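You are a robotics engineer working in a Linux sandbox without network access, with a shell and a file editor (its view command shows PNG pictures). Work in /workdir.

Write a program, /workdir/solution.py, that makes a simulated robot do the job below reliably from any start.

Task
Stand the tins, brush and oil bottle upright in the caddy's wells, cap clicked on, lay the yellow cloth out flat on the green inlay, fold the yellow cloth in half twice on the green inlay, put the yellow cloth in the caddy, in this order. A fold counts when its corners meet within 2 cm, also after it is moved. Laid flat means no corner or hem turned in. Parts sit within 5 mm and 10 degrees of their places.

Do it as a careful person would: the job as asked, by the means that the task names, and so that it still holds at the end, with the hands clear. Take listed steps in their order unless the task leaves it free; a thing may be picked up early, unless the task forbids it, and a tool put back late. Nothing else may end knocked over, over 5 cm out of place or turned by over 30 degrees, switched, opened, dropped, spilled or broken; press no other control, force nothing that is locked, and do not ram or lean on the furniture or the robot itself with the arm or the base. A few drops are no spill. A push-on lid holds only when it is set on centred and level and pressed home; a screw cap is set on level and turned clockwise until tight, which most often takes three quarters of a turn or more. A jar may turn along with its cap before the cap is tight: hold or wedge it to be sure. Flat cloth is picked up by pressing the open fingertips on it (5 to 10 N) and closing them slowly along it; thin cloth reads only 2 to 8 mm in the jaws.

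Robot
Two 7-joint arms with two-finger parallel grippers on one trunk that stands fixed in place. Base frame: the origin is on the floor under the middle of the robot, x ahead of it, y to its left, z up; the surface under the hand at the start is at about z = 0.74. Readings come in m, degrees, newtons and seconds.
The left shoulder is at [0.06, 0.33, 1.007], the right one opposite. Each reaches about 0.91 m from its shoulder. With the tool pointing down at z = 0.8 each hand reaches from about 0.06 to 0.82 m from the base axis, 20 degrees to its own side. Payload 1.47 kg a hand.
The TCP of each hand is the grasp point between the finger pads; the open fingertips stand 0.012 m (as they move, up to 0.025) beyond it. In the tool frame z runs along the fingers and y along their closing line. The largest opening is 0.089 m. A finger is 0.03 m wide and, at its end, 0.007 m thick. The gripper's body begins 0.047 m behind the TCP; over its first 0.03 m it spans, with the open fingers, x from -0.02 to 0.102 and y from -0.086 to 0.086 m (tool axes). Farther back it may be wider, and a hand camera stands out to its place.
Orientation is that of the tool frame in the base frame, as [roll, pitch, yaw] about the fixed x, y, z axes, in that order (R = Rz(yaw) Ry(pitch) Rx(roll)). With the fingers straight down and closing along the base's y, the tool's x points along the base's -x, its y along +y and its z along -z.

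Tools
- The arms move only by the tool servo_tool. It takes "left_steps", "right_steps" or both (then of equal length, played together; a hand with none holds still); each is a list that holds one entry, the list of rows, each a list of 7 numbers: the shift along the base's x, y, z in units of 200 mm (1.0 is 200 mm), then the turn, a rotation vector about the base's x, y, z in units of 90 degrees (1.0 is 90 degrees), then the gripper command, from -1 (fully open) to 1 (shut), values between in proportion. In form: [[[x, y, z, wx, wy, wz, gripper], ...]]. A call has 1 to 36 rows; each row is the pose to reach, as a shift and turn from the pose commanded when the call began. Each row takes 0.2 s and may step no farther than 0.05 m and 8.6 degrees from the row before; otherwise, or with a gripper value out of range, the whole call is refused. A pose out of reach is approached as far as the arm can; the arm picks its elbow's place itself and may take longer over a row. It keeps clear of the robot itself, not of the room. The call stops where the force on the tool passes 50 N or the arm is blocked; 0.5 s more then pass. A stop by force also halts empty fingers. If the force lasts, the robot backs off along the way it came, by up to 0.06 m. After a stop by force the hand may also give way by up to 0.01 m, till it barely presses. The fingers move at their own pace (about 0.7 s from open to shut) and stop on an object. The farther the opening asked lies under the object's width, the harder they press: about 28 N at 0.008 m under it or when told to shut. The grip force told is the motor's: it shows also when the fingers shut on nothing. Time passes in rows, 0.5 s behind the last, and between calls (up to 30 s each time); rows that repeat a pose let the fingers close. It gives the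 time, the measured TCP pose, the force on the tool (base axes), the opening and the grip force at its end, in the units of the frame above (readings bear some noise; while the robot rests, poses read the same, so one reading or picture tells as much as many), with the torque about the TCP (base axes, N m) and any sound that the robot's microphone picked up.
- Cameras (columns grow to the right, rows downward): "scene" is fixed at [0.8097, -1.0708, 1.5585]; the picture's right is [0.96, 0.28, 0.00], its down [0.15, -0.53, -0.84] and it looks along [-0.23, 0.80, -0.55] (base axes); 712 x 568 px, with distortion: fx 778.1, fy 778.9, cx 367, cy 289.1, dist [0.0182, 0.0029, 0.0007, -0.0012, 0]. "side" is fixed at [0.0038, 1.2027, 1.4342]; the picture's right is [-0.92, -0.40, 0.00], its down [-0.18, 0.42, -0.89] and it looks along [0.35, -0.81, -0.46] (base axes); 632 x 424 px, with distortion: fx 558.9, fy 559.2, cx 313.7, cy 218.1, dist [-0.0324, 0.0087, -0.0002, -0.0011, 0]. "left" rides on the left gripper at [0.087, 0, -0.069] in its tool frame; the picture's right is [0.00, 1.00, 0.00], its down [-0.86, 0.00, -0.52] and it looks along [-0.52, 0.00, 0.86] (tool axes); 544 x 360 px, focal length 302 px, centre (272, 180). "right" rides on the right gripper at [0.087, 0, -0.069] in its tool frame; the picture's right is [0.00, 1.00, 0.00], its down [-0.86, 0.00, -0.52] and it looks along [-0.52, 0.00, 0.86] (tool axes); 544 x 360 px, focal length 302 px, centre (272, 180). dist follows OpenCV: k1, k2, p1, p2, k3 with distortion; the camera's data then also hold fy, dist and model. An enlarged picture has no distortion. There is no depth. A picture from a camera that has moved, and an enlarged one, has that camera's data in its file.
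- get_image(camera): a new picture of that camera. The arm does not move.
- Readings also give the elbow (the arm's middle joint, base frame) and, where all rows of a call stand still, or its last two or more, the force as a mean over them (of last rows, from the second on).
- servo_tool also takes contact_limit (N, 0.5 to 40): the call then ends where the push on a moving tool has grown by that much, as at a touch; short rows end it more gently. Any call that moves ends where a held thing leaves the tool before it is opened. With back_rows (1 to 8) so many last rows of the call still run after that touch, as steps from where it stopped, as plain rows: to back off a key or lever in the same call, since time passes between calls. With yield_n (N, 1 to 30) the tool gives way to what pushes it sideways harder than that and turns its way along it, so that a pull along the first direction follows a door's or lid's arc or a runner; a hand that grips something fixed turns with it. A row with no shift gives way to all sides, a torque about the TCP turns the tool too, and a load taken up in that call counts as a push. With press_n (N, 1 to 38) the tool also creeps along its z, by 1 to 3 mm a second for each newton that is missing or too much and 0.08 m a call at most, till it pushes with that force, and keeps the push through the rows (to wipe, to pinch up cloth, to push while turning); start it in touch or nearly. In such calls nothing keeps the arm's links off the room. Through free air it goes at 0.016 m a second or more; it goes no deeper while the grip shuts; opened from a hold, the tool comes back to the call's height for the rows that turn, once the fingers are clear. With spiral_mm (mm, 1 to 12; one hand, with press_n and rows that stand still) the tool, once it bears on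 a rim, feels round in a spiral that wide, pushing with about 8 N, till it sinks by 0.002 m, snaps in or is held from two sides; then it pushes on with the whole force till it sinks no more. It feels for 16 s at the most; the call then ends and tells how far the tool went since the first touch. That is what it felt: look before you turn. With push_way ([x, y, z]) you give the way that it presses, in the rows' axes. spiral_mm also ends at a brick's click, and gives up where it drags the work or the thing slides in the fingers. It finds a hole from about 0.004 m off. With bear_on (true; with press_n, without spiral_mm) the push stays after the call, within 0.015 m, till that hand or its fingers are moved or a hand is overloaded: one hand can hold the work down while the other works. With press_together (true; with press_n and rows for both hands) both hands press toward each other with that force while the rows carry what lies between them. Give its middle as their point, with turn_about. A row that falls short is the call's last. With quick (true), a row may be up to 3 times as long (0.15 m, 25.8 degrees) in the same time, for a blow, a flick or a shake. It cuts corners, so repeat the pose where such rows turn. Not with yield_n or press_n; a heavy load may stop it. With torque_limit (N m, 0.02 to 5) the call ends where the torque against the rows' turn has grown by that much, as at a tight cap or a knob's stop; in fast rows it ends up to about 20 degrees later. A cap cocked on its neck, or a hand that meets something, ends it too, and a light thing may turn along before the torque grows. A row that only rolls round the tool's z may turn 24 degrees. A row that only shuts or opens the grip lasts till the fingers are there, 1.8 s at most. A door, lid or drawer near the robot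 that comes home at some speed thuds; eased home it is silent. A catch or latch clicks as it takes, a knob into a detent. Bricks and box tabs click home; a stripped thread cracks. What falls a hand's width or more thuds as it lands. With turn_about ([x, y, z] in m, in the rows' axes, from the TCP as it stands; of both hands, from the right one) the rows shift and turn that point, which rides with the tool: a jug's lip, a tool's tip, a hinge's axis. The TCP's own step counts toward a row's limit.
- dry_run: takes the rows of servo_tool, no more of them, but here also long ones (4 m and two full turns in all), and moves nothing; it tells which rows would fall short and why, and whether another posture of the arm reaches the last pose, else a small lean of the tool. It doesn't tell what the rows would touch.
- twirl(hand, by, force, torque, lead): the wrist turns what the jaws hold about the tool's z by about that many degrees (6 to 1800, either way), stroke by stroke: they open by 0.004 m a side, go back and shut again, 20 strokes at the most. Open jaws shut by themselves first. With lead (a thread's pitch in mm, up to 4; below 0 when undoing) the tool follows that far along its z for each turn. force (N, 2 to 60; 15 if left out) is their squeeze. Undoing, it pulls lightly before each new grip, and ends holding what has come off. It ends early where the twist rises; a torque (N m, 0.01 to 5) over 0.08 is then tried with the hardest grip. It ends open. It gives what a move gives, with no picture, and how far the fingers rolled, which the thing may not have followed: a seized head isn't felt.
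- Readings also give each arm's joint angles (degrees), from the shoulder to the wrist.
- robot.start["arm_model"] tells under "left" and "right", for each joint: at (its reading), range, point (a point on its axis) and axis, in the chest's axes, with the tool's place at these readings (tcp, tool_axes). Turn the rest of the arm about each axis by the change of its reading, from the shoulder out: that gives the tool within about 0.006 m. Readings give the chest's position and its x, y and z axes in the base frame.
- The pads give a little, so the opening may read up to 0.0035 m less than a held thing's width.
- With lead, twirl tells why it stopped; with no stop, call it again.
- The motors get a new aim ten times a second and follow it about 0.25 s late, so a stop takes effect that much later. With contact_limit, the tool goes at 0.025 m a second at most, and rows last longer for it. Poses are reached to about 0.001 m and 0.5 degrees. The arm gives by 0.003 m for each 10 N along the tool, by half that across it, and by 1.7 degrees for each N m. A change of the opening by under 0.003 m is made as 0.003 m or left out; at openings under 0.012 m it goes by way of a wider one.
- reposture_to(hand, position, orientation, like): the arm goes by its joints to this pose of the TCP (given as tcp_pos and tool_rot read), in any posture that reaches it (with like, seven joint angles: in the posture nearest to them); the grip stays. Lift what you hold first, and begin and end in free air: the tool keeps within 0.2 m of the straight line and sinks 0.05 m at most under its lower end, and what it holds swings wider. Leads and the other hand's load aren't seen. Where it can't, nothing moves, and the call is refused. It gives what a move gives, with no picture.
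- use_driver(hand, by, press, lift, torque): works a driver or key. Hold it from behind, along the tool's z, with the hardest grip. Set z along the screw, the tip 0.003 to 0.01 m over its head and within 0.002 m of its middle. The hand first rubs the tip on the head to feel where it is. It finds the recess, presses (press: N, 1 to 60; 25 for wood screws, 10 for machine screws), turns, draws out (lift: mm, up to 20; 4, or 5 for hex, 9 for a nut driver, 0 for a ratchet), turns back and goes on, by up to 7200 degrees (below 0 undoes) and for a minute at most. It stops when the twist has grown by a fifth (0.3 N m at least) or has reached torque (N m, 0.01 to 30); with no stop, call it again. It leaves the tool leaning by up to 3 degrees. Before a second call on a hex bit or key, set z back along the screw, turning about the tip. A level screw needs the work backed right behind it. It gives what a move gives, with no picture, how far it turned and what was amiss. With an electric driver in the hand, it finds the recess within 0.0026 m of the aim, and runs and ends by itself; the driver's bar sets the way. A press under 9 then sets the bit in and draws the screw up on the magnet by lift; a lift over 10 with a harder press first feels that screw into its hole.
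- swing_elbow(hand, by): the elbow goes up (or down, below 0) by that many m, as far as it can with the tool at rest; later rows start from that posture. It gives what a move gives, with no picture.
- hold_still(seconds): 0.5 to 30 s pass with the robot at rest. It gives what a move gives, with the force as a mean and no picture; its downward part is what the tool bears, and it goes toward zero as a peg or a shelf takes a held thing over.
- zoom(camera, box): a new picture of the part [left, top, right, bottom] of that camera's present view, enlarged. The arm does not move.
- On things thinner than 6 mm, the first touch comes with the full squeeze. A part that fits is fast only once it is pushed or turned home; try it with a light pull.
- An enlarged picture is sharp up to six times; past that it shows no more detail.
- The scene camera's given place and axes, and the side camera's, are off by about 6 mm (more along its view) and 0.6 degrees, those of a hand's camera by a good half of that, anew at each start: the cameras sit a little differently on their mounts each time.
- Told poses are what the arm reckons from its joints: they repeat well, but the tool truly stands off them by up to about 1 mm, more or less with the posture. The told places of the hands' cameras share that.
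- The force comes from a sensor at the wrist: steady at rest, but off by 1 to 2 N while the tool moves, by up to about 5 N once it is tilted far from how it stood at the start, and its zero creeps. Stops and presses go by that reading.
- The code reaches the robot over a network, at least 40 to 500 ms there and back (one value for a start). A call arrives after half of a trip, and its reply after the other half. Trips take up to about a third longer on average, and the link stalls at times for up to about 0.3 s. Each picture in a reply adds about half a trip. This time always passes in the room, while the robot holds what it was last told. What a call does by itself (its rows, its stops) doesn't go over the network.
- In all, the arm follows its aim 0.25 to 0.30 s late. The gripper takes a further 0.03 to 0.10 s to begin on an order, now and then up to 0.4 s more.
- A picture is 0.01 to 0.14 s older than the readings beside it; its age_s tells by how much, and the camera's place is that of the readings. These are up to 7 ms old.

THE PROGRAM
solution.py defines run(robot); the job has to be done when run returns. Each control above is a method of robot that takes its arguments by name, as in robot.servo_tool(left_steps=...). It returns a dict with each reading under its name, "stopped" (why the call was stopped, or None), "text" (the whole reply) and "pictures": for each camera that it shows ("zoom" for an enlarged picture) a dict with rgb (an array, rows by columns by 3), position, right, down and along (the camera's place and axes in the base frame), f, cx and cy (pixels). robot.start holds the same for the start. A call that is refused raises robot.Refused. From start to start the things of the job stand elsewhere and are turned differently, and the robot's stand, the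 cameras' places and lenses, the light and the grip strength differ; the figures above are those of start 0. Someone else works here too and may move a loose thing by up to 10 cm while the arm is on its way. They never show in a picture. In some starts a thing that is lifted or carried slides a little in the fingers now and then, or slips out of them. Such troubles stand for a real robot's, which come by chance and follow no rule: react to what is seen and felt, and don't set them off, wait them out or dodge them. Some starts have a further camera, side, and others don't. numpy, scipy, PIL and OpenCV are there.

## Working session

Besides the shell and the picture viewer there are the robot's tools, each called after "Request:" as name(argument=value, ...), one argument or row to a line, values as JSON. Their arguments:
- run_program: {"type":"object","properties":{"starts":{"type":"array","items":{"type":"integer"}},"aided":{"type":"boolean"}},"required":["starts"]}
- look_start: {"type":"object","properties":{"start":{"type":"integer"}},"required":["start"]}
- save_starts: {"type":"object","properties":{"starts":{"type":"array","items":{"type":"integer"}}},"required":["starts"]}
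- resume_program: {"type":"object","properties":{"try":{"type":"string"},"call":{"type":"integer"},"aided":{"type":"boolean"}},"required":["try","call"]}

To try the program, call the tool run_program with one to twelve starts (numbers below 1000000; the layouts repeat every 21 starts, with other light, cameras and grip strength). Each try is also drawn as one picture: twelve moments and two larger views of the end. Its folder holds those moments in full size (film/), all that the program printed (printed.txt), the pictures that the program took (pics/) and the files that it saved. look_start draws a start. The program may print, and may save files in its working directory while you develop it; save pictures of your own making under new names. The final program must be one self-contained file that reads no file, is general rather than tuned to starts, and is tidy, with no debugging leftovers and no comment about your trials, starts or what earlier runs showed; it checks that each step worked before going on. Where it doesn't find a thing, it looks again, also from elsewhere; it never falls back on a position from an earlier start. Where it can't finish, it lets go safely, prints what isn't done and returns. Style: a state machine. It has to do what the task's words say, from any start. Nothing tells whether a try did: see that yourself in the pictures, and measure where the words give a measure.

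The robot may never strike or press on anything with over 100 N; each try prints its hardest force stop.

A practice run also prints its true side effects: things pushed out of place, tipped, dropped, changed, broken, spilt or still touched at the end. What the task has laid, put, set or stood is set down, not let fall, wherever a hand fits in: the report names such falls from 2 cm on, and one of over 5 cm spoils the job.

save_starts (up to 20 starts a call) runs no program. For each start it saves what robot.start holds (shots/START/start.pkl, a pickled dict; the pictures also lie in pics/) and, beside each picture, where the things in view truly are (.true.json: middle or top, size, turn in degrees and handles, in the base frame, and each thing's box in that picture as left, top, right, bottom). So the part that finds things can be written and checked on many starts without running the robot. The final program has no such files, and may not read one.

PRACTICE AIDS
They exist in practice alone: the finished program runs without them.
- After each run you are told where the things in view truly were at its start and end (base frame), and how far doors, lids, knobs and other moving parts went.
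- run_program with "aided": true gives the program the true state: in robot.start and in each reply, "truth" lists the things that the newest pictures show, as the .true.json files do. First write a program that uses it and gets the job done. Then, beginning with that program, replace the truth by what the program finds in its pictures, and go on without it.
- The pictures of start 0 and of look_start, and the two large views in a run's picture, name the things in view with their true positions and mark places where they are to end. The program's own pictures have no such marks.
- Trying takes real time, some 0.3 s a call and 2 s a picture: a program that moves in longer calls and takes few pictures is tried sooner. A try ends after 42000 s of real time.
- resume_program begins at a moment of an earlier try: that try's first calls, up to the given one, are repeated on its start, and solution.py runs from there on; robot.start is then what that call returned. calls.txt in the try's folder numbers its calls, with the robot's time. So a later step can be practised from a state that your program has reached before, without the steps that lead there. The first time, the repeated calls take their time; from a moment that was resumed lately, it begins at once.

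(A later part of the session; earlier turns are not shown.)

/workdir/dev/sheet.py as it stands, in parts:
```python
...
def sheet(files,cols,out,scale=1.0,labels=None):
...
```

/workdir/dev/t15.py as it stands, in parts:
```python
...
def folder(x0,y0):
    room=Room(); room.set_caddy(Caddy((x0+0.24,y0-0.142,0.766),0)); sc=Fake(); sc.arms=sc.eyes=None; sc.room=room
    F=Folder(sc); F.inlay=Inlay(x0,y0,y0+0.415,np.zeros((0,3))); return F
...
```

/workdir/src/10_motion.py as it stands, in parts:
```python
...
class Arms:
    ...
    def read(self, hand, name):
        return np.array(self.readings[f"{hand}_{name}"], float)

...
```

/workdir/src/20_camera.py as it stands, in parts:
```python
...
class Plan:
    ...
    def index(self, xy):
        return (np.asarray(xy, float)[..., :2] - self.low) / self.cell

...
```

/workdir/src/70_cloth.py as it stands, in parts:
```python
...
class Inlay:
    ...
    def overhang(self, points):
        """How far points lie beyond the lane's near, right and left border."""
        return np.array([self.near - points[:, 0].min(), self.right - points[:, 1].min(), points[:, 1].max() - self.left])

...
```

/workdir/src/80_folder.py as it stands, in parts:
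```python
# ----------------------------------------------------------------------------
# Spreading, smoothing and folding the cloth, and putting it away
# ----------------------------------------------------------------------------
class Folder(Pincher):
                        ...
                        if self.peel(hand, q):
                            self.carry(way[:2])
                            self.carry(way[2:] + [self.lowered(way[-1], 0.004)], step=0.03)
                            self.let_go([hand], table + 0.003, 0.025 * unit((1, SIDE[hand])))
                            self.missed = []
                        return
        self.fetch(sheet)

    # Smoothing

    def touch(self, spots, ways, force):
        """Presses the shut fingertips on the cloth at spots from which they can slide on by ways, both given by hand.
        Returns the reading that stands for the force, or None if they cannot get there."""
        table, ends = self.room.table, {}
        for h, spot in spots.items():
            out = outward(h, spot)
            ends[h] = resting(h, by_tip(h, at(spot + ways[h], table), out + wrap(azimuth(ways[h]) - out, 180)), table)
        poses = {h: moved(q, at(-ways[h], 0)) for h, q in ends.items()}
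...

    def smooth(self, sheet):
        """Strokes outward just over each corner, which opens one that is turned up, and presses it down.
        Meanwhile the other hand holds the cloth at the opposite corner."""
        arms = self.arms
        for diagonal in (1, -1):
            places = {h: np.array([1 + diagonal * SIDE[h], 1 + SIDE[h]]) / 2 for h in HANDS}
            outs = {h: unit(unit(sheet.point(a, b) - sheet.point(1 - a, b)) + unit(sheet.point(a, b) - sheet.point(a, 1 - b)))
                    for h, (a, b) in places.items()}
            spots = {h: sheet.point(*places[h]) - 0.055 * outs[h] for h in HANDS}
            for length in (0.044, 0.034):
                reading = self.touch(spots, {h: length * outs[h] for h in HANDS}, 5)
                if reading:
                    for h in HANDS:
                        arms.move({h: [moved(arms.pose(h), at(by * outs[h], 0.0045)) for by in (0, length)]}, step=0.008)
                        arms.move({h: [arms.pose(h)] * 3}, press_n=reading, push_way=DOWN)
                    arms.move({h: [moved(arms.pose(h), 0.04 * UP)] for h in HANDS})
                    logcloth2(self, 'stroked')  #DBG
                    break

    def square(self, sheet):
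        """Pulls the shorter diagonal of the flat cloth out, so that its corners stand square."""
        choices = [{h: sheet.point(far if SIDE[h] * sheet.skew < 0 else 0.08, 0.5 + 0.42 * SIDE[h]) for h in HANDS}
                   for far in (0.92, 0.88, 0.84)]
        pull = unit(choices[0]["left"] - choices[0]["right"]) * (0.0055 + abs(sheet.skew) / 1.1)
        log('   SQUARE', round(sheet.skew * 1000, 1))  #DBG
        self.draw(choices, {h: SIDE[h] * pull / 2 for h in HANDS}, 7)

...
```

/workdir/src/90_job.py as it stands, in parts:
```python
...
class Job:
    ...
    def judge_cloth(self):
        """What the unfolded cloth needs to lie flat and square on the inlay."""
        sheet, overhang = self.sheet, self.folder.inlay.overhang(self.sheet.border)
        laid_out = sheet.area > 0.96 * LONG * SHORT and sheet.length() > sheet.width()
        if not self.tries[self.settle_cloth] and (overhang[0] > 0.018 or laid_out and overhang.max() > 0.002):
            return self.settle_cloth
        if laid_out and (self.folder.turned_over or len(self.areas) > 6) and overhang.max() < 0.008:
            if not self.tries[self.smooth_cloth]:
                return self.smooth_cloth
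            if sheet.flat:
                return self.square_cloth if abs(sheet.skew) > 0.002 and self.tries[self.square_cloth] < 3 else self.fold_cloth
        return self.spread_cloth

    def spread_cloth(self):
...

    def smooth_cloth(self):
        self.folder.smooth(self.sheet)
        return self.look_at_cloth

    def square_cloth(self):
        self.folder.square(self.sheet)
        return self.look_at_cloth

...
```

```bash
cd /workdir && for r in runs/06[2-9]* runs/07[0-4]* runs/05[5-9]*; do grep -hE "^JOB|RES |SHOT" $r/log.txt | cut -c1-210; done | head -120
```

```text
JOB None
JOB None
JOB {'run': '061_start7', 'call': 435, 'do': 'lvl', 'aim': 0.018, 'lean': 35, 'ins': (0.026, 0.026)}
   SHOT pinched [[0, -137, -4], [2, 136, -4], [3, 130, 5], [-4, -128, 2]] max 273 w [0.002, 0.0023]
   SHOT hung [[94, 73, -26], [-37, 105, -25], [-54, -96, 25], [-2, -82, 26]] max 230 w [0.002, 0.0023]
   SHOT laid [[-48, 86, -8], [-57, 100, -20], [38, -100, 18], [67, -86, 10]] max 227 w [0.002, 0.0023]
   SHOT free [[-46, 86, -9], [-56, 100, -21], [35, -98, 19], [67, -88, 10]] max 227 w [0.02, 0.0204]
JOB {'run': '061_start7', 'call': 435, 'tests': [{}, {'rows': 8}, {'f': 5}, {'side': 1}, {'f': 16}]}
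JOB {'run': '061_start7', 'call': 435, 'tests': [{}, {'rows': 8}, {'f': 5}, {'side': 1}, {'f': 16}]}
   RES 0.06 0.0588 dy right(low,top) left(low,top) [9, 8, -4, -4] dx [-3, -3, -1, -1] z 0.7648
   RES 0.05 0.0491 dy right(low,top) left(low,top) [14, 13, -7, -7] dx [-6, -5, -3, -2] z 0.7665
   RES 0.035 0.0331 dy right(low,top) left(low,top) [22, 21, -18, -18] dx [-10, -9, -8, -7] z 0.7682
   RES 0.02 0.0189 dy right(low,top) left(low,top) [29, 29, -27, -27] dx [-14, -13, -13, -12] z 0.7687
   SHOT shut [[2, -121, -5], [-3, 117, -4], [1, 118, 9], [-1, -113, 1]] max 239 w [0.0888, 0.0189]
   RES 0.07 0.068 dy right(low,top) left(low,top) [4, 3, 0, 0] dx [-3, -3, -1, 0] z 0.7624
   RES 0.06 0.0608 dy right(low,top) left(low,top) [6, 8, -1, -3] dx [-4, -6, 0, -2] z 0.7645
   RES 0.05 0.0491 dy right(low,top) left(low,top) [11, 14, -8, -10] dx [-7, -8, -4, -5] z 0.7665
   RES 0.035 0.0341 dy right(low,top) left(low,top) [20, 22, -16, -19] dx [-11, -11, -7, -9] z 0.7682
   RES 0.02 0.0189 dy right(low,top) left(low,top) [29, 32, -28, -30] dx [-16, -16, -13, -15] z 0.7687
   SHOT shut [[2, -118, -5], [-1, 114, -4], [1, 114, 9], [-2, -108, -1]] max 232 w [0.0888, 0.0189]
   RES 0.07 0.0712 dy right(low,top) left(low,top) [2, 4, -1, -3] dx [-3, -4, -2, -5] z 0.7618
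   RES 0.06 0.0595 dy right(low,top) left(low,top) [5, 5, -3, -3] dx [-2, -2, -2, -1] z 0.765
   RES 0.05 0.0497 dy right(low,top) left(low,top) [10, 10, -8, -8] dx [-4, -4, -4, -4] z 0.7667
   RES 0.035 0.0345 dy right(low,top) left(low,top) [18, 19, -17, -17] dx [-8, -8, -8, -8] z 0.7685
   RES 0.02 0.0192 dy right(low,top) left(low,top) [25, 26, -28, -26] dx [-12, -11, -13, -12] z 0.7691
   SHOT shut [[3, -120, -4], [-3, 114, -4], [0, 116, 10], [-1, -110, 0]] max 236 w [0.0888, 0.0192]
   RES 0.07 0.0699 dy right(low,top) left(low,top) [0, 0, 0, 2] dx [0, 0, -2, -1] z 0.7628
   RES 0.06 0.0605 dy right(low,top) left(low,top) [11, 11, 0, -1] dx [-4, -4, 1, 0] z 0.7645
   RES 0.05 0.0497 dy right(low,top) left(low,top) [23, 24, 1, 0] dx [-9, -8, 2, 1] z 0.7666
   RES 0.035 0.0341 dy right(low,top) left(low,top) [40, 42, 1, 0] dx [-17, -15, 1, 1] z 0.7682
   RES 0.02 0.0196 dy right(low,top) left(low,top) [57, 60, 1, 0] dx [-26, -23, 0, 0] z 0.7686
   SHOT shut [[-10, -119, -5], [9, 112, -4], [12, 113, 9], [-12, -107, 0]] max 233 w [0.0888, 0.0196]
   RES 0.07 0.0712 dy right(low,top) left(low,top) [5, 6, 5, 3] dx [-3, -3, 0, -1] z 0.7616
   RES 0.06 0.0624 dy right(low,top) left(low,top) [23, 24, -19, -19] dx [-10, -9, -8, -8] z 0.7593
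   RES 0.05 0.0556 dy right(low,top) left(low,top) [40, 43, -34, -33] dx [-19, -17, -16, -14] z 0.7541
   RES 0.035 0.0445 dy right(low,top) left(low,top) [48, 50, -35, -34] dx [-24, -22, -17, -13] z 0.7592
   RES 0.02 0.0227 dy right(low,top) left(low,top) [49, 50, -36, -35] dx [-25, -22, -17, -15] z 0.7662
   SHOT shut [[-2, -104, -5], [0, 99, -4], [4, 100, 11], [-4, -94, -2]] max 205 w [0.0888, 0.0227]
   RES 0.07 0.0768 dy right(low,top) left(low,top) [49, 50, -44, -42] dx [-29, -26, -26, -23] z 0.7278
JOB {'run': '061_start7', 'call': 435, 'f': 5, 'shut': ((0.012, 0), (0, 0))}
   RES 20 [0.0192, 0.0189] [0.9, 0.4] dy R(low,top) L(low,top) [28, 28, -24, -24] dx [-2, -2, 1, 1]
   RES 0.012 [0.012, 0.0112] [1.7, 0.7] dy R(low,top) L(low,top) [31, 31, -27, -27] dx [-2, -1, 2, 2]
   RES 0 [0.0056, 0.006] [4.0, 3.0] dy R(low,top) L(low,top) [32, 32, -28, -28] dx [-1, -1, 3, 1]
   RES regrip [0.0036, 0.004] [26.2, 27.4] dy R(low,top) L(low,top) [32, 32, -28, -29] dx [-1, 0, 2, 2]
   RES lift [0.0036, 0.004] [26.1, 27.8] dy R(low,top) L(low,top) [37, 36, -34, -35] dx [-1, -1, 1, 1]
   SHOT lift [[2, -113, -5], [-2, 110, -4], [1, 110, 8], [-2, -106, 0]] max 223 w [0.0036, 0.004]
   SHOT hung [[4, 0, -8], [4, 1, -4], [-20, 1, 4], [12, -3, 8]] max 32 w [0.0036, 0.004]
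   SHOT free [[-7, 3, -1], [-3, -2, -2], [2, -1, 11], [8, -1, -7]] max 19 w [0.0888, 0.0888]
JOB {'run': '061_start7', 'call': 435, 'f': 4, 'w': 0.05, 'shut': ((0.012, 0), (0, 0))}
   RES 20 [0.0196, 0.0196] [0.2, 0.3] dy R(low,top) L(low,top) [16, 16, -14, -13] dx [-1, -1, 2, 2]
   RES 0.012 [0.0116, 0.012] [2.1, 2.4] dy R(low,top) L(low,top) [19, 19, -14, -14] dx [-1, -1, 2, 3]
   RES 0 [0.0032, 0.0081] [28.2, 6.3] dy R(low,top) L(low,top) [19, 19, -14, -14] dx [-1, -1, 3, 4]
   RES regrip [0.0032, 0.0081] [28.1, 5.5] dy R(low,top) L(low,top) [19, 19, -14, -14] dx [-1, -1, 3, 4]
   RES regrip [0.0032, 0.0081] [28.2, 6.4] dy R(low,top) L(low,top) [19, 19, -14, -14] dx [-1, -1, 3, 4]
   RES regrip [0.0032, 0.0081] [28.0, 5.7] dy R(low,top) L(low,top) [19, 19, -14, -14] dx [-1, -1, 3, 4]
   RES lift [0.0032, 0.004] [28.2, 28.0] dy R(low,top) L(low,top) [32, 32, -18, -19] dx [-6, -5, 2, 2]
   SHOT lift [[-1, -124, -5], [1, 120, -4], [4, 120, 8], [-4, -116, 0]] max 244 w [0.0032, 0.004]
   SHOT hung [[5, -1, -4], [3, -2, -5], [-21, 5, 4], [13, -1, 5]] max 35 w [0.0032, 0.004]
   SHOT free [[-4, 3, -2], [-3, -1, -1], [1, -1, 11], [7, 0, -8]] max 20 w [0.0888, 0.0888]
JOB {'run': '061_start7', 'call': 435, 'do': 's', 'sf': 5}
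   SHOT spine [[-5, 3, -2], [-4, -1, 0], [1, -1, 10], [7, 0, -8]] max 19 w [0.0888, 0.004]
   SHOT tow0 [[-4, 4, -2], [-4, 0, -1], [0, -1, 10], [6, -2, -8]] max 19 w [0.0888, 0.004]
   SHOT tow8 [[0, 5, -2], [-2, 2, -1], [0, -1, 10], [3, -6, -8]] max 19 w [0.0888, 0.004]
   SHOT tow16 [[2, 3, -4], [-2, 2, -2], [2, 3, 12], [-1, -7, -6]] max 21 w [0.0888, 0.004]
   SHOT tow24 [[2, 3, -2], [-2, 2, -1], [1, -5, 11], [0, -1, -8]] max 19 w [0.0888, 0.004]
RES tray True
   SHOT end [[2, 3, -2], [-2, 2, -1], [0, -5, 11], [0, -1, -8]] max 19 w [0.0888, 0.0888]
JOB {'run': '061_start7', 'call': 435, 'tests': [{'f': 6}, {'f': 6, 'secs': 7, 'dx': 0.012, 'dy': 0.012}, {'f': 20, 'secs': 4}]}
   SHOT press [[-4, 4, 0], [-4, 0, 0], [0, -4, 2], [7, 0, -2]] max 11 w [0.0888, 0.0]
   SHOT after [[-4, 3, -2], [-3, -1, -1], [1, -2, 9], [7, 0, -7]] max 17 w [0.0888, 0.0]
   SHOT press [[-4, 4, 0], [-3, 0, 0], [-1, -4, 2], [7, 1, -2]] max 11 w [0.0888, 0.0]
   SHOT after [[-4, 3, -2], [-3, -1, -1], [1, -2, 9], [7, 0, -7]] max 17 w [0.0888, 0.0]
   SHOT press [[-4, 4, 0], [-3, 0, 1], [-1, -4, 1], [7, 0, -1]] max 12 w [0.0888, 0.0]
   SHOT after [[-4, 4, -2], [-3, 0, -1], [0, -2, 9], [7, 0, -7]] max 18 w [0.0888, 0.0]
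JOB {'run': '061_start7', 'call': 435, 'do': 'job', 'folds': 1}
JOB {'run': '061_start7', 'call': 435, 'do': 'smooth'}
JOB {'run': '061_start7', 'call': 435, 'aim': -0.005, 'ops': [('close', 8), ('cycle', 0.016), ('cycle', 0.016), ('fcycle', 0.016, 3), ('twist', 15), ('fcycle', 0.016, 1), ('roll', 15), ('fcycle', 0.016, 1), ('r
JOB {'run': '061_start7', 'call': 435, 'aim': 0.0, 'ops': [('close', 8), ('re', 0.003), ('re', 0.006), ('re', -0.003), ('re', -0.006), ('re', 0)]}
JOB {'s': 9, 'do': 'l2ole'}
JOB {'s': 9, 'do': ['l', {'w': 0.06, 'depth': 0.08}, 'g', 'l', 'g', 'l', 'g', 'l', 'e']}
RES {'w': 0.06, 'depth': 0.08}
RES before [[-8, 2, 2], [9, 0, -2], [1, -4, -2], [-3, 2, 2]] MAX 18 w 0.0888 top 0.767
RES pinched [[-7, 1, 2], [9, -1, -2], [1, -3, -2], [-3, 2, 2]] MAX 17 w 0.0108 top 0.782
RES hauled [[9, 20, -2], [-7, -10, -6], [-2, -9, 0], [1, 0, 10]] MAX 34 w 0.0108 top 0.781
RES before [[18, 26, -4], [-11, -12, -6], [-5, -12, 0], [-2, -2, 10]] MAX 48 w 0.0888 top 0.784
RES pinched [[13, 28, -4], [-10, -14, -6], [-3, -12, 0], [-1, -2, 10]] MAX 48 w 0.0069 top 0.788
RES hauled [[14, 23, 1], [-62, -9, -7], [28, -14, -1], [18, -1, 8]] MAX 90 w 0.0069 top 0.796
RES before [[23, 20, -4], [-63, -5, -6], [24, -14, 0], [16, -1, 8]] MAX 90 w 0.0888 top 0.786
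RES pinched [[22, 25, -3], [-59, -13, -7], [25, -13, 2], [11, 1, 7]] MAX 90 w 0.0141 top 0.805
RES hauled [[23, 22, -2], [-63, -14, -5], [28, -10, -1], [11, 2, 8]] MAX 94 w 0.0141 top 0.8
JOB {'s': 9, 'do': ['l', 'f'], 'w': 0.045, 'depth': 0.035}
RES before [[-8, 2, 2], [9, 0, -2], [1, -4, -2], [-3, 2, 2]] MAX 18 w 0.0888 top 0.767
RES tilt 4.400733563961701 0.00399005326163648
RES lifted [[-6, 0, 3], [10, 0, -4], [0, -2, -1], [-4, 2, 1]] MAX 17 w 0.0888 top 0.801
JOB {'s': 9, 'do': 'lglglglgle', 'w': 0.045, 'depth': 0.035}
RES before [[-8, 2, 2], [9, 0, -2], [1, -4, -2], [-3, 2, 2]] MAX 18 w 0.0888 top 0.767
RES pinched [[-7, 3, 2], [9, -2, -2], [1, -3, -2], [-3, 3, 2]] MAX 17 w 0.0108 top 0.77
RES hauled [[-3, 2, 4], [6, -2, -4], [-2, -4, -1], [0, 2, 2]] MAX 13 w 0.0108 top 0.767
RES before [[-2, 2, 4], [6, -1, -5], [-2, -3, -2], [0, 2, 2]] MAX 12 w 0.0888 top 0.762
RES pinched [[-3, 3, 4], [5, -2, -4], [-2, -3, -1], [0, 3, 2]] MAX 12 w 0.0108 top 0.769
RES hauled [[-1, 2, 4], [3, -2, -4], [-4, -3, -2], [2, 2, 2]] MAX 10 w 0.0108 top 0.766
RES before [[-1, 2, 4], [3, -2, -5], [-5, -3, -2], [2, 2, 2]] MAX 11 w 0.0888 top 0.761
RES pinched [[-1, 1, 3], [4, -2, -3], [-4, -2, 0], [2, 2, 1]] MAX 9 w 0.0108 top 0.769
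RES hauled [[0, 2, 4], [3, -1, -4], [-5, -2, -1], [2, 2, 2]] MAX 9 w 0.0108 top 0.766
RES before [[0, 1, 4], [3, -1, -5], [-5, -2, -2], [2, 2, 2]] MAX 10 w 0.0888 top 0.76
RES pinched [[0, 1, 3], [4, -1, -4], [-4, -2, -1], [2, 3, 1]] MAX 9 w 0.0099 top 0.77
RES hauled [[2, 1, 3], [0, -1, -5], [-7, -1, -1], [4, 2, 2]] MAX 12 w 0.0099 top 0.77
JOB {'s': 9, 'do': 'lstlplcl'}
```

```bash
cd /workdir && for s in 29 28; do grep -E "SHEET|stroked|===== (smooth|square|settle|spread)" runs/078_start$s/log.txt | grep -A3 -B1 "smooth" | grep -v "^--" | cut -c1-215 | sed 's/ pairs.*//; s/over \[[^]]*\]//' | head -32; done
```

```text
   SHEET k3 area 0.962 L [408, 411] W [297, 277] short [4, 1, 5, 15, 1, -1, 0, -3]  | open 0.95 c [[31, 332, 0], [41, 37, 0], [446, 52, 11], [431, 326, 14]]
===== smooth_cloth None 255
    stroked [[50, 342, 0], [54, 45, 0], [467, 62, 11], [456, 350, 13]] tips [[433, 319, 34], [46, 41, 37]]
    stroked [[94, 326, 0], [96, 35, 0], [505, 39, 12], [460, 321, 13]] tips [[39, 325, 37], [437, 59, 38]]
   SHEET k4 area 0.901 L [404, 372] W [261, 297] short [12, 36, 28, 9, -3, 1, -2, 11]  | open 0.9 c [[94, 326, 0], [96, 35, 0], [505, 39, 12], [460, 321, 13]]
   SHEET k5 area 0.991 L [411, 414] W [293, 292] short [0, -2, 4, 5, 1, 0, -4, -1]  | open 0.98 c [[421, 346, 12], [428, 53, 15], [29, 22, 0], [18, 314, 0]]
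===== smooth_cloth None 310
    stroked [[425, 351, 10], [432, 58, 15], [33, 21, 0], [23, 316, 0]] tips [[418, 336, 34], [36, 26, 37]]
    stroked [[428, 327, 10], [456, 36, 15], [62, 22, 0], [44, 313, 0]] tips [[22, 304, 37], [429, 59, 40]]
   SHEET k6 area 0.932 L [404, 392] W [283, 289] short [10, 19, 13, 10, -5, -5, -4, 8]  | open 0.92 c [[428, 327, 10], [456, 36, 15], [62, 22, 0], [44, 313, 0]]
   SHEET k7 area 1.004 L [414, 415] W [294, 294] short [-2, -3, 3, 3, -1, -4, -4, -5]  | open 0.98 c [[17, 350, 0], [17, 54, 0], [423, 49, 14], [426, 345, 12]]
===== smooth_cloth None 368
    stroked [[43, 359, 0], [40, 65, 0], [437, 77, 14], [436, 359, 54]] tips [[423, 335, 34], [24, 61, 37]]
    stroked [[67, 337, 0], [81, 43, 0], [485, 74, 14], [459, 367, 12]] tips [[24, 339, 36], [421, 55, 37]]
   SHEET k8 area 0.967 L [409, 399] W [291, 290] short [4, 11, 6, 7, -3, -5, -5, -1]  | open 0.96 c [[67, 337, 0], [81, 43, 0], [485, 74, 14], [459, 367, 12]]
   SHEET k9 area 1.005 L [414, 416] W [295, 294] short [-2, -4, 2, 3, -3, -2, -4, -4]  | open 0.98 c [[422, 348, 13], [420, 52, 14], [14, 52, 0], [14, 349, 0]]
===== smooth_cloth None 421
    stroked [[427, 353, 11], [421, 58, 14], [14, 52, 0], [20, 350, 0]] tips [[419, 337, 34], [21, 59, 37]]
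    stroked [[445, 316, 11], [454, 24, 14], [57, 41, 0], [65, 334, 0]] tips [[19, 339, 37], [418, 56, 35]]
   SHEET k10 area 0.928 L [402, 386] W [283, 290] short [12, 24, 12, 9, -4, -3, -3, 3]  | open 0.91 c [[445, 316, 11], [454, 24, 14], [57, 41, 0], [65, 334, 0]]
   SHEET k11 area 0.994 L [414, 410] W [295, 292] short [-1, 2, 3, 4, -1, -3, -4, -5]  | open 0.98 c [[21, 356, 0], [17, 60, 0], [422, 50, 15], [422, 345, 14]]
===== smooth_cloth None 478
    stroked [[43, 365, 0], [34, 70, 0], [436, 72, 14], [433, 356, 54]] tips [[421, 333, 33], [23, 67, 36]]
    stroked [[69, 353, 0], [75, 60, 0], [476, 56, 14], [450, 350, 14]] tips [[29, 346, 37], [421, 56, 40]]
   SHEET k12 area 0.930 L [404, 386] W [277, 291] short [10, 24, 16, 9, -3, 2, -3, 0]  | open 0.92 c [[69, 353, 0], [75, 60, 0], [476, 56, 14], [450, 350, 14]]
   SHEET k13 area 1.003 L [413, 413] W [296, 293] short [-1, -1, 1, 3, -1, -3, -4, -4]  | open 0.98 c [[422, 348, 13], [420, 53, 14], [14, 44, 0], [15, 343, 0]]
===== smooth_cloth None 531
    stroked [[426, 355, 10], [422, 59, 14], [17, 46, 0], [20, 344, 0]] tips [[420, 337, 38], [22, 50, 39]]
    stroked [[436, 330, 11], [443, 36, 14], [48, 37, 0], [42, 333, 0]] tips [[23, 330, 38], [419, 58, 37]]
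   SHEET k14 area 0.957 L [403, 400] W [287, 290] short [9, 11, 9, 8, -5, -3, -4, -3]  | open 0.94 c [[436, 330, 11], [443, 36, 14], [48, 37, 0], [42, 333, 0]]
   SHEET k15 area 1.002 L [414, 413] W [295, 293] short [-2, -1, 2, 3, -1, -4, -4, -5]  | open 0.98 c [[18, 356, 0], [17, 59, 0], [421, 54, 15], [423, 349, 14]]
===== smooth_cloth None 589
   SHEET k4 area 0.986 L [411, 406] W [299, 293] short [2, 5, -1, 2, 17, 0, 3, -4]  | open 0.98 c [[36, 368, 0], [52, 91, 22], [442, 73, 19], [429, 359, 15]]
===== smooth_cloth None 296
    stroked [[66, 373, 0], [65, 90, 14], [448, 100, 18], [456, 388, 14]] tips [[434, 356, 42], [42, 80, 37]]
    stroked [[77, 368, 0], [73, 80, 14], [476, 81, 17], [467, 370, 15]] tips [[44, 365, 36], [436, 79, 35]]
   SHEET k5 area 0.969 L [406, 400] W [289, 296] short [7, 11, 6, 2, -5, -4, 4, -4]  | open 0.96 c [[77, 368, 0], [73, 80, 14], [476, 81, 17], [467, 370, 15]]
   SHEET k6 area 1.002 L [415, 412] W [297, 295] short [-2, 0, 1, 2, -2, -1, -1, 4]  | open 0.98 c [[436, 339, 16], [445, 53, 0], [30, 56, 0], [36, 351, 0]]
===== smooth_cloth None 353
    stroked [[386, 329, 10], [397, 43, 0], [-15, 19, 0], [24, 308, 0]] tips [[438, 333, 40], [38, 63, 37]]
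    stroked [[386, 329, 10], [396, 42, 0], [-15, 19, 0], [24, 308, 0]] tips [[41, 344, 36], [436, 54, 36]]
   SHEET k7 area 0.896 L [405, 374] W [281, 281] short [11, 34, 16, 16, 4, -3, -3, 0]  | open 0.89 c [[386, 329, 10], [396, 42, 0], [-15, 19, 0], [24, 308, 0]]
   SHEET k8 area 0.994 L [414, 409] W [295, 294] short [-1, 3, 2, 3, -1, -1, -1, -5]  | open 0.98 c [[32, 364, 0], [26, 75, 15], [434, 45, 8], [427, 338, 16]]
===== smooth_cloth None 410
    stroked [[42, 344, 0], [39, 57, 13], [432, 66, 8], [444, 347, 52]] tips [[430, 332, 43], [30, 76, 36]]
    stroked [[68, 341, 0], [72, 52, 13], [478, 64, 8], [454, 355, 18]] tips [[39, 358, 36], [426, 53, 36]]
   SHEET k9 area 0.960 L [405, 402] W [285, 292] short [7, 10, 10, 7, -4, -5, 4, -4]  | open 0.95 c [[68, 341, 0], [72, 52, 13], [478, 64, 8], [454, 355, 18]]
   SHEET k10 area 0.994 L [411, 411] W [293, 295] short [1, 1, 3, 2, -4, -1, 0, 3]  | open 0.98 c [[427, 345, 15], [457, 57, 0], [44, 34, 0], [31, 331, 0]]
===== smooth_cloth None 470
    stroked [[458, 375, 15], [462, 87, 0], [74, 51, 0], [65, 343, 0]] tips [[430, 338, 36], [53, 44, 35]]
    stroked [[471, 354, 15], [489, 65, 0], [78, 45, 0], [76, 340, 0]] tips [[35, 321, 35], [446, 56, 37]]
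   SHEET k11 area 0.980 L [409, 405] W [290, 295] short [3, 7, 6, 3, -4, -4, 0, 1]  | open 0.97 c [[471, 354, 15], [489, 65, 0], [78, 45, 0], [76, 340, 0]]
   SHEET k20 area 0.993 L [417, 413] W [299, 287] short [-4, -1, 1, 7, 2, -1, 6, -2]  | open 0.98 c [[5, 321, 0], [21, 32, 13], [429, 47, 9], [401, 327, 15]]
===== smooth_cloth None 678
    stroked [[58, 338, 0], [100, 56, 8], [473, 106, 9], [460, 398, 0]] tips [[407, 325, 36], [24, 30, 38]]
    stroked [[58, 338, 0], [100, 56, 8], [473, 106, 9], [460, 398, 0]] tips [[12, 314, 36], [424, 55, 35]]
   SHEET k21 area 0.930 L [384, 413] W [281, 290] short [25, 3, 14, 9, -3, -2, 9, -4]  | open 0.92 c [[58, 338, 0], [100, 56, 8], [473, 106, 9], [460, 398, 0]]
   SHEET k22 area 0.989 L [410, 407] W [295, 295] short [2, 4, 2, 2, -3, 2, -4, 4]  | open 0.96 c [[438, 343, 14], [434, 55, 2], [28, 78, 0], [45, 373, 11]]
===== smooth_cloth None 737
    stroked [[465, 367, 14], [437, 79, 2], [49, 88, 1], [77, 378, 11]] tips [[435, 335, 40], [35, 88, 38]]
    stroked [[475, 347, 14], [462, 57, 2], [52, 82, 1], [85, 374, 11]] tips [[46, 367, 36], [427, 55, 38]]
   SHEET k23 area 0.975 L [409, 400] W [292, 294] short [4, 11, 5, 3, -4, -2, -4, -1]  | open 0.96 c [[475, 347, 14], [462, 57, 2], [52, 82, 1], [85, 374, 11]]
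   SHEET k24 area 1.005 L [413, 414] W [298, 294] short [-1, -2, 0, 2, -1, -1, -3, -4]  | open 0.99 c [[24, 358, 0], [21, 67, 11], [429, 50, 8], [439, 335, 6]]
===== smooth_cloth None 797
```

```bash
cd /workdir && awk '/===== smooth/{n++} n==2' runs/078_start29/log.txt | head -42 | cut -c1-250; cat dev/sheets.py | head -30
```

```text
===== smooth_cloth None 310
#311 dry_run t=None real0 every row is in reach
#312 servo_tool t=492.2 real3  n15 L[0.7467, 0.2238, 0.7973][48, 4, 0] F[0.1, -0.3, -0.3] w0.0 g22.7 n15 R[0.4219, -0.0188, 0.7947][49, 0, 0] F[-0.2, -0.4, 0.1] w0.0 g22.1
#313 servo_tool t=493.2 real1  n2 L[0.7457, 0.2237, 0.7792][48, 4, 0] F[0.2, 0.0, 0.0] w0.0 g22.5 n2 R[0.422, -0.0191, 0.7788][49, 0, 0] F[0.0, 0.2, 0.5] w0.0 g22.7
#314 servo_tool t=494.1 real2  n1 L[0.7458, 0.2243, 0.7712][48, 4, 0] F[0.3, 0.2, -0.4] w0.0 g23.2 n1 R[0.4222, -0.0193, 0.7699][49, 0, 0] F[-0.2, 0.1, 0.0] w0.0 g22.6
#315 servo_tool t=495.6 real5 {'press_n': 5.25, 'push_way': [0, 0, -1]} n4 L[0.7472, 0.224, 0.7658][48, 4, -1] F[-1.2, 0.4, 6.2] w0.0 g22.4 n4 R[0.4228, -0.0188, 0.766][49, 0, 0] F[-0.9, 0.3, 5.5] w0.0 g22.8
   press left 6.2 -0.21 [ 4.07 -0.54]
   press right 5.0 2.14 [-0.02  0.28]
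#316 servo_tool t=497.6 real8  n7 L[0.7745, 0.2573, 0.7659][48, 4, -1] F[-0.3, -0.5, 1.9] w0.0 g22.7
#317 servo_tool t=498.8 real4 {'press_n': 5.25, 'push_way': [0, 0, -1]} n3 L[0.7754, 0.2574, 0.7658][48, 4, -1] F[-1.1, -0.2, 5.0] w0.0 g22.3
#318 servo_tool t=500.8 real7  n7 R[0.3935, -0.0524, 0.7674][49, 0, 0] F[-0.1, 0.1, 0.1] w0.0 g22.8
#319 servo_tool t=502.0 real3 {'press_n': 5.25, 'push_way': [0, 0, -1]} n3 R[0.3938, -0.0516, 0.7661][49, 0, 0] F[-0.5, -1.2, 5.9] w0.0 g22.2
#320 servo_tool t=503.6 real3  n1 L[0.7731, 0.2576, 0.7993][48, 4, 0] F[0.2, -0.1, 0.2] w0.0 g22.6 n1 R[0.3933, -0.0527, 0.8027][49, 0, 0] F[-0.5, -0.1, 0.4] w0.0 g22.5
#321 get_image t=None real2 {'camera': 'scene'}
    stroked [[425, 351, 10], [432, 58, 15], [33, 21, 0], [23, 316, 0]] tips [[418, 336, 34], [36, 26, 37]]
#322 dry_run t=None real0 every row is in reach
#323 servo_tool t=510.1 real5  n24 L[0.4139, 0.196, 0.7984][-41, 0, 0] F[0.3, 0.0, -0.1] w0.0 g23.3 n24 R[0.7468, 0.0063, 0.798][-42, 19, 8] F[-0.2, 0.3, -0.6] w0.0 g22.8
#324 servo_tool t=511.1 real1  n2 L[0.4119, 0.1954, 0.7783][-41, 0, 0] F[0.2, 0.1, -0.2] w0.0 g22.9 n2 R[0.7465, 0.0058, 0.7813][-41, 18, 8] F[0.1, 0.0, -0.5] w0.0 g22.9
#325 servo_tool t=511.9 real1  n1 L[0.4127, 0.1958, 0.7703][-42, 0, 0] F[-0.2, -0.3, 0.2] w0.0 g22.8 n1 R[0.7465, 0.0063, 0.774][-42, 19, 7] F[-0.6, -0.4, -0.6] w0.0 g22.7
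#326 servo_tool t=513.3 real4 {'press_n': 4.65, 'push_way': [0, 0, -1]} n4 L[0.4133, 0.1954, 0.7654][-42, 0, 0] F[-1.5, 0.5, 7.0] w0.0 g22.7 n4 R[0.7477, 0.0068, 0.7674][-42, 19, 8] F[-1.4, -0.8, 5.7] w0.0 g22.5
   press left 7.2 -1.35 [0.05 0.36]
   press right 6.2 -0.34 [18.88  7.79]
#327 servo_tool t=515.3 real6  n7 L[0.3785, 0.225, 0.7667][-42, 0, 0] F[0.2, -0.1, 0.2] w0.0 g23.4
#328 servo_tool t=516.5 real4 {'press_n': 4.65, 'push_way': [0, 0, -1]} n3 L[0.38, 0.2245, 0.7656][-42, 0, 0] F[-1.5, 0.5, 7.1] w0.0 g22.7
#329 servo_tool t=518.5 real8  n7 R[0.779, -0.0228, 0.7676][-42, 18, 8] F[-1.1, 0.8, 2.1] w0.0 g22.7
#330 servo_tool t=519.7 real5 {'press_n': 4.65, 'push_way': [0, 0, -1]} n3 R[0.7791, -0.0227, 0.7675][-42, 19, 8] F[-1.5, 0.3, 4.0] w0.0 g23.0
#331 servo_tool t=521.3 real3  n1 L[0.3791, 0.2246, 0.8026][-42, 0, 0] F[0.0, -0.1, -0.3] w0.0 g22.4 n1 R[0.7782, -0.0229, 0.8036][-42, 19, 8] F[-0.2, 0.0, -0.6] w0.0 g22.5
#332 get_image t=None real1 {'camera': 'scene'}
    stroked [[428, 327, 10], [456, 36, 15], [62, 22, 0], [44, 313, 0]] tips [[22, 304, 37], [429, 59, 40]]
===== look_at_cloth None 332
#333 servo_tool t=526.4 real3  n18 L[0.4886, 0.1013, 1.1194][0, 31, 0] F[-0.1, 0.2, -0.1] w0.0883 g0.0 n18 R[0.3612, -0.3802, 1.0806][0, 0, 0] F[-0.3, 0.1, 0.2] w0.0887 g0.1
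#334 servo_tool t=527.2 real1  n1 L[0.4885, 0.1011, 1.1175][0, 31, 0] F[0.0, 0.1, -0.1] w0.0883 g0.1
#335 get_image t=None real1 {'camera': 'left'}
#336 servo_tool t=528.8 real1  n3 L[0.3676, 0.1012, 1.1164][0, 31, 0] F[0.3, 0.1, -0.4] w0.0883 g0.1
#337 get_image t=None real0 {'camera': 'left'}
#338 servo_tool t=531.7 real2  n6 L[0.6177, 0.0998, 1.1176][0, 31, 0] F[0.4, 0.2, -0.1] w0.0883 g0.2
#339 get_image t=None real0 {'camera': 'left'}
   kept 6 look
   SHEET k6 area 0.932 L [404, 392] W [283, 289] short [10, 19, 13, 10, -5, -5, -4, 8] over [-43, -20, -94] | open 0.92 c [[428, 327, 10], [456, 36, 15], [62, 22, 0], [44, 313, 0]] pairs [384, 395, 292, 292, 477, 497]
===== judge_cloth None 339
===== spread_cloth None 339
#340 dry_run t=None real1 every row is in reach
"montage of the looks of a run: sheets.py RUN k k k"
exec(open('/workdir/dev/ld.py').read())
def plan_of(run,k,cell=0.002):
    f=glob.glob(f'/workdir/runs/{run}/k{k:02d}_*.pkl')[0]; (views,o),t=pickle.load(open(f,'rb'))
    Vs=[]
    for d in views: v=View.__new__(View); v.__dict__.update(d); Vs.append(v)
    plan=Plan((o[0]-0.06,o[1]-0.1),(o[0]+0.54,o[1]+0.46),cell)
    return Vs,plan,o,t
if __name__=='__main__':
    out=[]
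    for a in sys.argv[1:]:
        run,ks=a.split(':')
        for k in ks.split(','):
            Vs,plan,o,t=plan_of(run,int(k)); S=Sheet.find(Vs,plan,0.742); im=np.ascontiguousarray(S.picture[...,::-1])
            for c in (t['own_corners'] if t else []): cv2.circle(im,tuple(plan.index(c)[::-1].astype(int)),3,(0,0,255),1)
            im=np.ascontiguousarray(im[::-1,::-1]); cv2.putText(im,f"{run.split('start')[1]}:{k}",(3,14),0,0.5,(255,255,255),1); out.append(im)
    while len(out)%5: out.append(0*out[0])
    cv2.imwrite('/tmp/a.png',np.vstack([np.hstack(out[i:i+5]) for i in range(0,len(out),5)]))
```

```bash
cd /workdir && cat dev/e9.py; python3 - <<'EOF'
p='src/80_folder.py'; s=open(p).read()
old=s[s.index('    def smooth(self, sheet):'):s.index('    def square(self, sheet):')]
s=s.replace(old,''); s=s.replace("# Spreading, smoothing and folding","# Spreading, squaring and folding").replace("    # Smoothing\n","    # Shifting it with the fingertips\n")
open(p,'w').write(s)
p='src/90_job.py'; s=open(p).read()
old=s[s.index('        if laid_out and (self.folder.turned_over'):s.index('        return self.spread_cloth\n')]
s=s.replace(old,'''        if laid_out and sheet.flat and (self.folder.turned_over or len(self.areas) > 6) and overhang.max() < 0.008:
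            return self.square_cloth if abs(sheet.skew) > 0.002 and self.tries[self.square_cloth] < 3 else self.fold_cloth
''')
old=s[s.index('    def smooth_cloth(self):'):s.index('    def square_cloth(self):')]
s=s.replace(old,''); open(p,'w').write(s)
EOF
grep -h -B1 -A40 "===== square" runs/078_start2[4789]/log.txt runs/078_start3[35]/log.txt | grep -E "SQUARE|SHEET" | cut -c1-60,100-230 | sed 's/over.*open//' | head -50
```

```text
import random
def skip_parts(J):
    A=J.arms; J.get_ready(); J.scout.eyes.look('scene')
    b=TRUTH['dusting brush']; q=pinching(Pinch(np.array(b['centre'][:2]),0,0.035),0.743,b['yaw'],0)
    J.scout.travel({'right':q}); A.move({'right':[moved(q,opening=0)]*3})
    q2=pose([J.room.caddy.top[0]+0.0,J.room.caddy.top[1]-0.165,q[2]+0.001],0,0,0)
    A.go({'right':[moved(q,(0,0,0.13),opening=0),moved(q2,(0,0,0.13)),q2,moved(q2,opening=0.025),moved(q2,(0,0,0.15),opening=0.025)]})
class Lab(Job):
    LIMIT=4500
    def get_ready(self):
        if self.room.caddy is None and not hasattr(self,'x'):
            self.x=1; skip_parts(Job0(self))
        return self.find_inlay
    def look_at_cloth(self):
        if _time.time()-_T0>self.LIMIT: print('time up'); return None
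        return Job.look_at_cloth(self)
    def finish(self): self.scout.park(*HANDS)
class Job0:
    def __init__(self,J): self.arms,self.scout,self.room=J.arms,J.scout,J.room; self.get_ready=lambda:Job.get_ready(J)
def run(robot):
    truth0(robot); J=Lab(robot); J.run(); print('done',J.done,'rounds',J.rounds,int(_time.time()-_T0))
   SQUARE 9.9
   SHEET k19 area 1.003 L [413, 411] W [296, 295] short [-1,5, -64] | open 0.98 c [[463, 352, 13], [458, 58, 14], [51, 61, 0], [58, 358, 0]] pairs [405, 407, 294, 297, 505, 500]
   SQUARE 3.6
   SHEET k20 area 1.006 L [413, 413] W [297, 296] short [-1,54, -64] | open 0.98 c [[464, 352, 13], [460, 57, 14], [54, 61, 0], [59, 359, 0]] pairs [405, 406, 295, 298, 503, 502]
   SQUARE 13.0
   SHEET k31 area 1.001 L [413, 414] W [297, 295] short [-1, -76] | open 1.0 c [[474, 344, 14], [478, 64, 17], [79, 45, 5], [86, 334, 0]] pairs [388, 400, 280, 289, 495, 476]
   SQUARE -2.3
   SHEET k15 area 1.009 L [414, 415] W [296, 297] short [-2,46, -76] | open 1.0 c [[9, 46, 0], [14, 343, 0], [429, 342, 1], [426, 46, 0]] pairs [417, 415, 297, 296, 514, 508]
   SQUARE 23.7
   SHEET k28 area 1.002 L [411, 418] W [294, 294] short [0,  -52] | open 0.99 c [[44, 47, 1], [27, 340, 0], [434, 364, 14], [448, 83, 16]] pairs [406, 408, 293, 281, 503, 494]
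   SQUARE 2.4
   SHEET k29 area 1.006 L [412, 418] W [294, 295] short [-1,, -53] | open 0.99 c [[46, 45, 1], [28, 339, 0], [435, 362, 14], [450, 82, 16]] pairs [406, 408, 295, 280, 502, 494]
   SQUARE 5.7
   SHEET k12 area 0.993 L [411, 410] W [292, 295] short [1, -69] | open 0.98 c [[473, 354, 15], [492, 65, 0], [80, 44, 0], [74, 341, 0]] pairs [399, 413, 290, 297, 501, 501]
   SQUARE 2.0
   SHEET k13 area 0.997 L [413, 410] W [293, 296] short [-1, -70] | open 0.98 c [[475, 354, 15], [495, 65, 0], [82, 42, 0], [74, 340, 0]] pairs [402, 414, 290, 298, 502, 503]
   SQUARE 13.7
   SHEET k41 area 1.009 L [412, 414] W [296, 298] short [-1,42, -81] | open 0.98 c [[58, 44, 0], [56, 338, 1], [469, 342, 6], [467, 58, 3]] pairs [409, 413, 294, 284, 508, 497]
   SQUARE 3.0
   SHEET k42 area 1.010 L [414, 415] W [296, 297] short [-2,2, -80] | open 0.99 c [[61, 44, 0], [57, 337, 1], [470, 342, 6], [469, 58, 3]] pairs [408, 413, 293, 284, 506, 498]
   SQUARE -5.0
   SHEET k19 area 0.999 L [413, 414] W [293, 292] short [-1,40, -77] | open 0.98 c [[442, 342, 11], [435, 45, 14], [31, 46, 0], [33, 344, 0]] pairs [409, 404, 297, 298, 507, 501]
   SQUARE 2.4
   SHEET k20 area 1.003 L [414, 414] W [294, 292] short [-2,41, -76] | open 0.99 c [[442, 342, 11], [437, 46, 14], [31, 47, 0], [32, 345, 0]] pairs [410, 406, 296, 298, 506, 504]
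   SQUARE -2.2
   SHEET k21 area 1.001 L [414, 415] W [292, 294] short [-2,40, -77] | open 0.99 c [[444, 342, 11], [437, 45, 14], [32, 47, 0], [35, 345, 0]] pairs [409, 405, 297, 298, 507, 502]
   SQUARE 5.7
   SHEET k9 area 1.008 L [414, 414] W [295, 297] short [-2, -89] | open 1.0 c [[458, 334, 0], [475, 46, 0], [71, 5, 10], [44, 298, 0]] pairs [416, 406, 289, 294, 508, 499]
   SQUARE 2.6
   SHEET k10 area 1.006 L [414, 413] W [296, 297] short [-1, -89] | open 1.0 c [[458, 334, 0], [478, 46, 0], [74, 3, 10], [45, 297, 0]] pairs [415, 406, 289, 296, 507, 500]
   SQUARE 11.7
   SHEET k23 area 0.984 L [409, 411] W [291, 292] short [3, , -91] | open 0.98 c [[95, 314, 13], [98, 27, 2], [508, 39, 0], [494, 330, 14]] pairs [399, 410, 287, 292, 496, 499]
   SQUARE 3.2
   SHEET k24 area 0.984 L [409, 410] W [292, 292] short [3, , -90] | open 0.98 c [[96, 312, 13], [101, 26, 2], [510, 40, 0], [494, 330, 14]] pairs [398, 409, 286, 291, 496, 497]
   SQUARE 2.2
   SHEET k25 area 0.987 L [410, 412] W [291, 292] short [1, , -91] | open 0.98 c [[96, 311, 13], [103, 24, 2], [512, 41, 0], [494, 330, 14]] pairs [398, 409, 287, 290, 496, 497]
   SQUARE 5.9
   SHEET k6 area 0.990 L [411, 412] W [292, 293] short [1, 032] | open 0.98 c [[89, 392, 0], [50, 102, 0], [448, 53, 15], [496, 339, 0]] pairs [410, 401, 293, 290, 494, 505]
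   SQUARE 17.3
   SHEET k22 area 0.997 L [411, 414] W [294, 295] short [1, -77] | open 0.99 c [[76, 9, 7], [45, 294, 0], [451, 348, 0], [471, 66, 15]] pairs [399, 410, 287, 283, 506, 483]
   SQUARE -2.7
   SHEET k23 area 0.996 L [410, 414] W [294, 294] short [2, -77] | open 0.99 c [[76, 11, 7], [47, 295, 0], [454, 348, 0], [470, 67, 15]] pairs [398, 410, 286, 282, 506, 481]
   SQUARE 2.9
   SHEET k24 area 0.997 L [411, 414] W [295, 294] short [0, -77] | open 0.99 c [[78, 10, 7], [47, 294, 0], [454, 348, 0], [474, 67, 15]] pairs [400, 411, 286, 282, 506, 484]
   SQUARE 15.5
   SHEET k35 area 0.990 L [410, 410] W [293, 293] short [2,  -62] | open 0.98 c [[495, 72, 0], [470, 358, 14], [67, 339, 4], [86, 45, 0]] pairs [410, 404, 287, 295, 504, 496]
```

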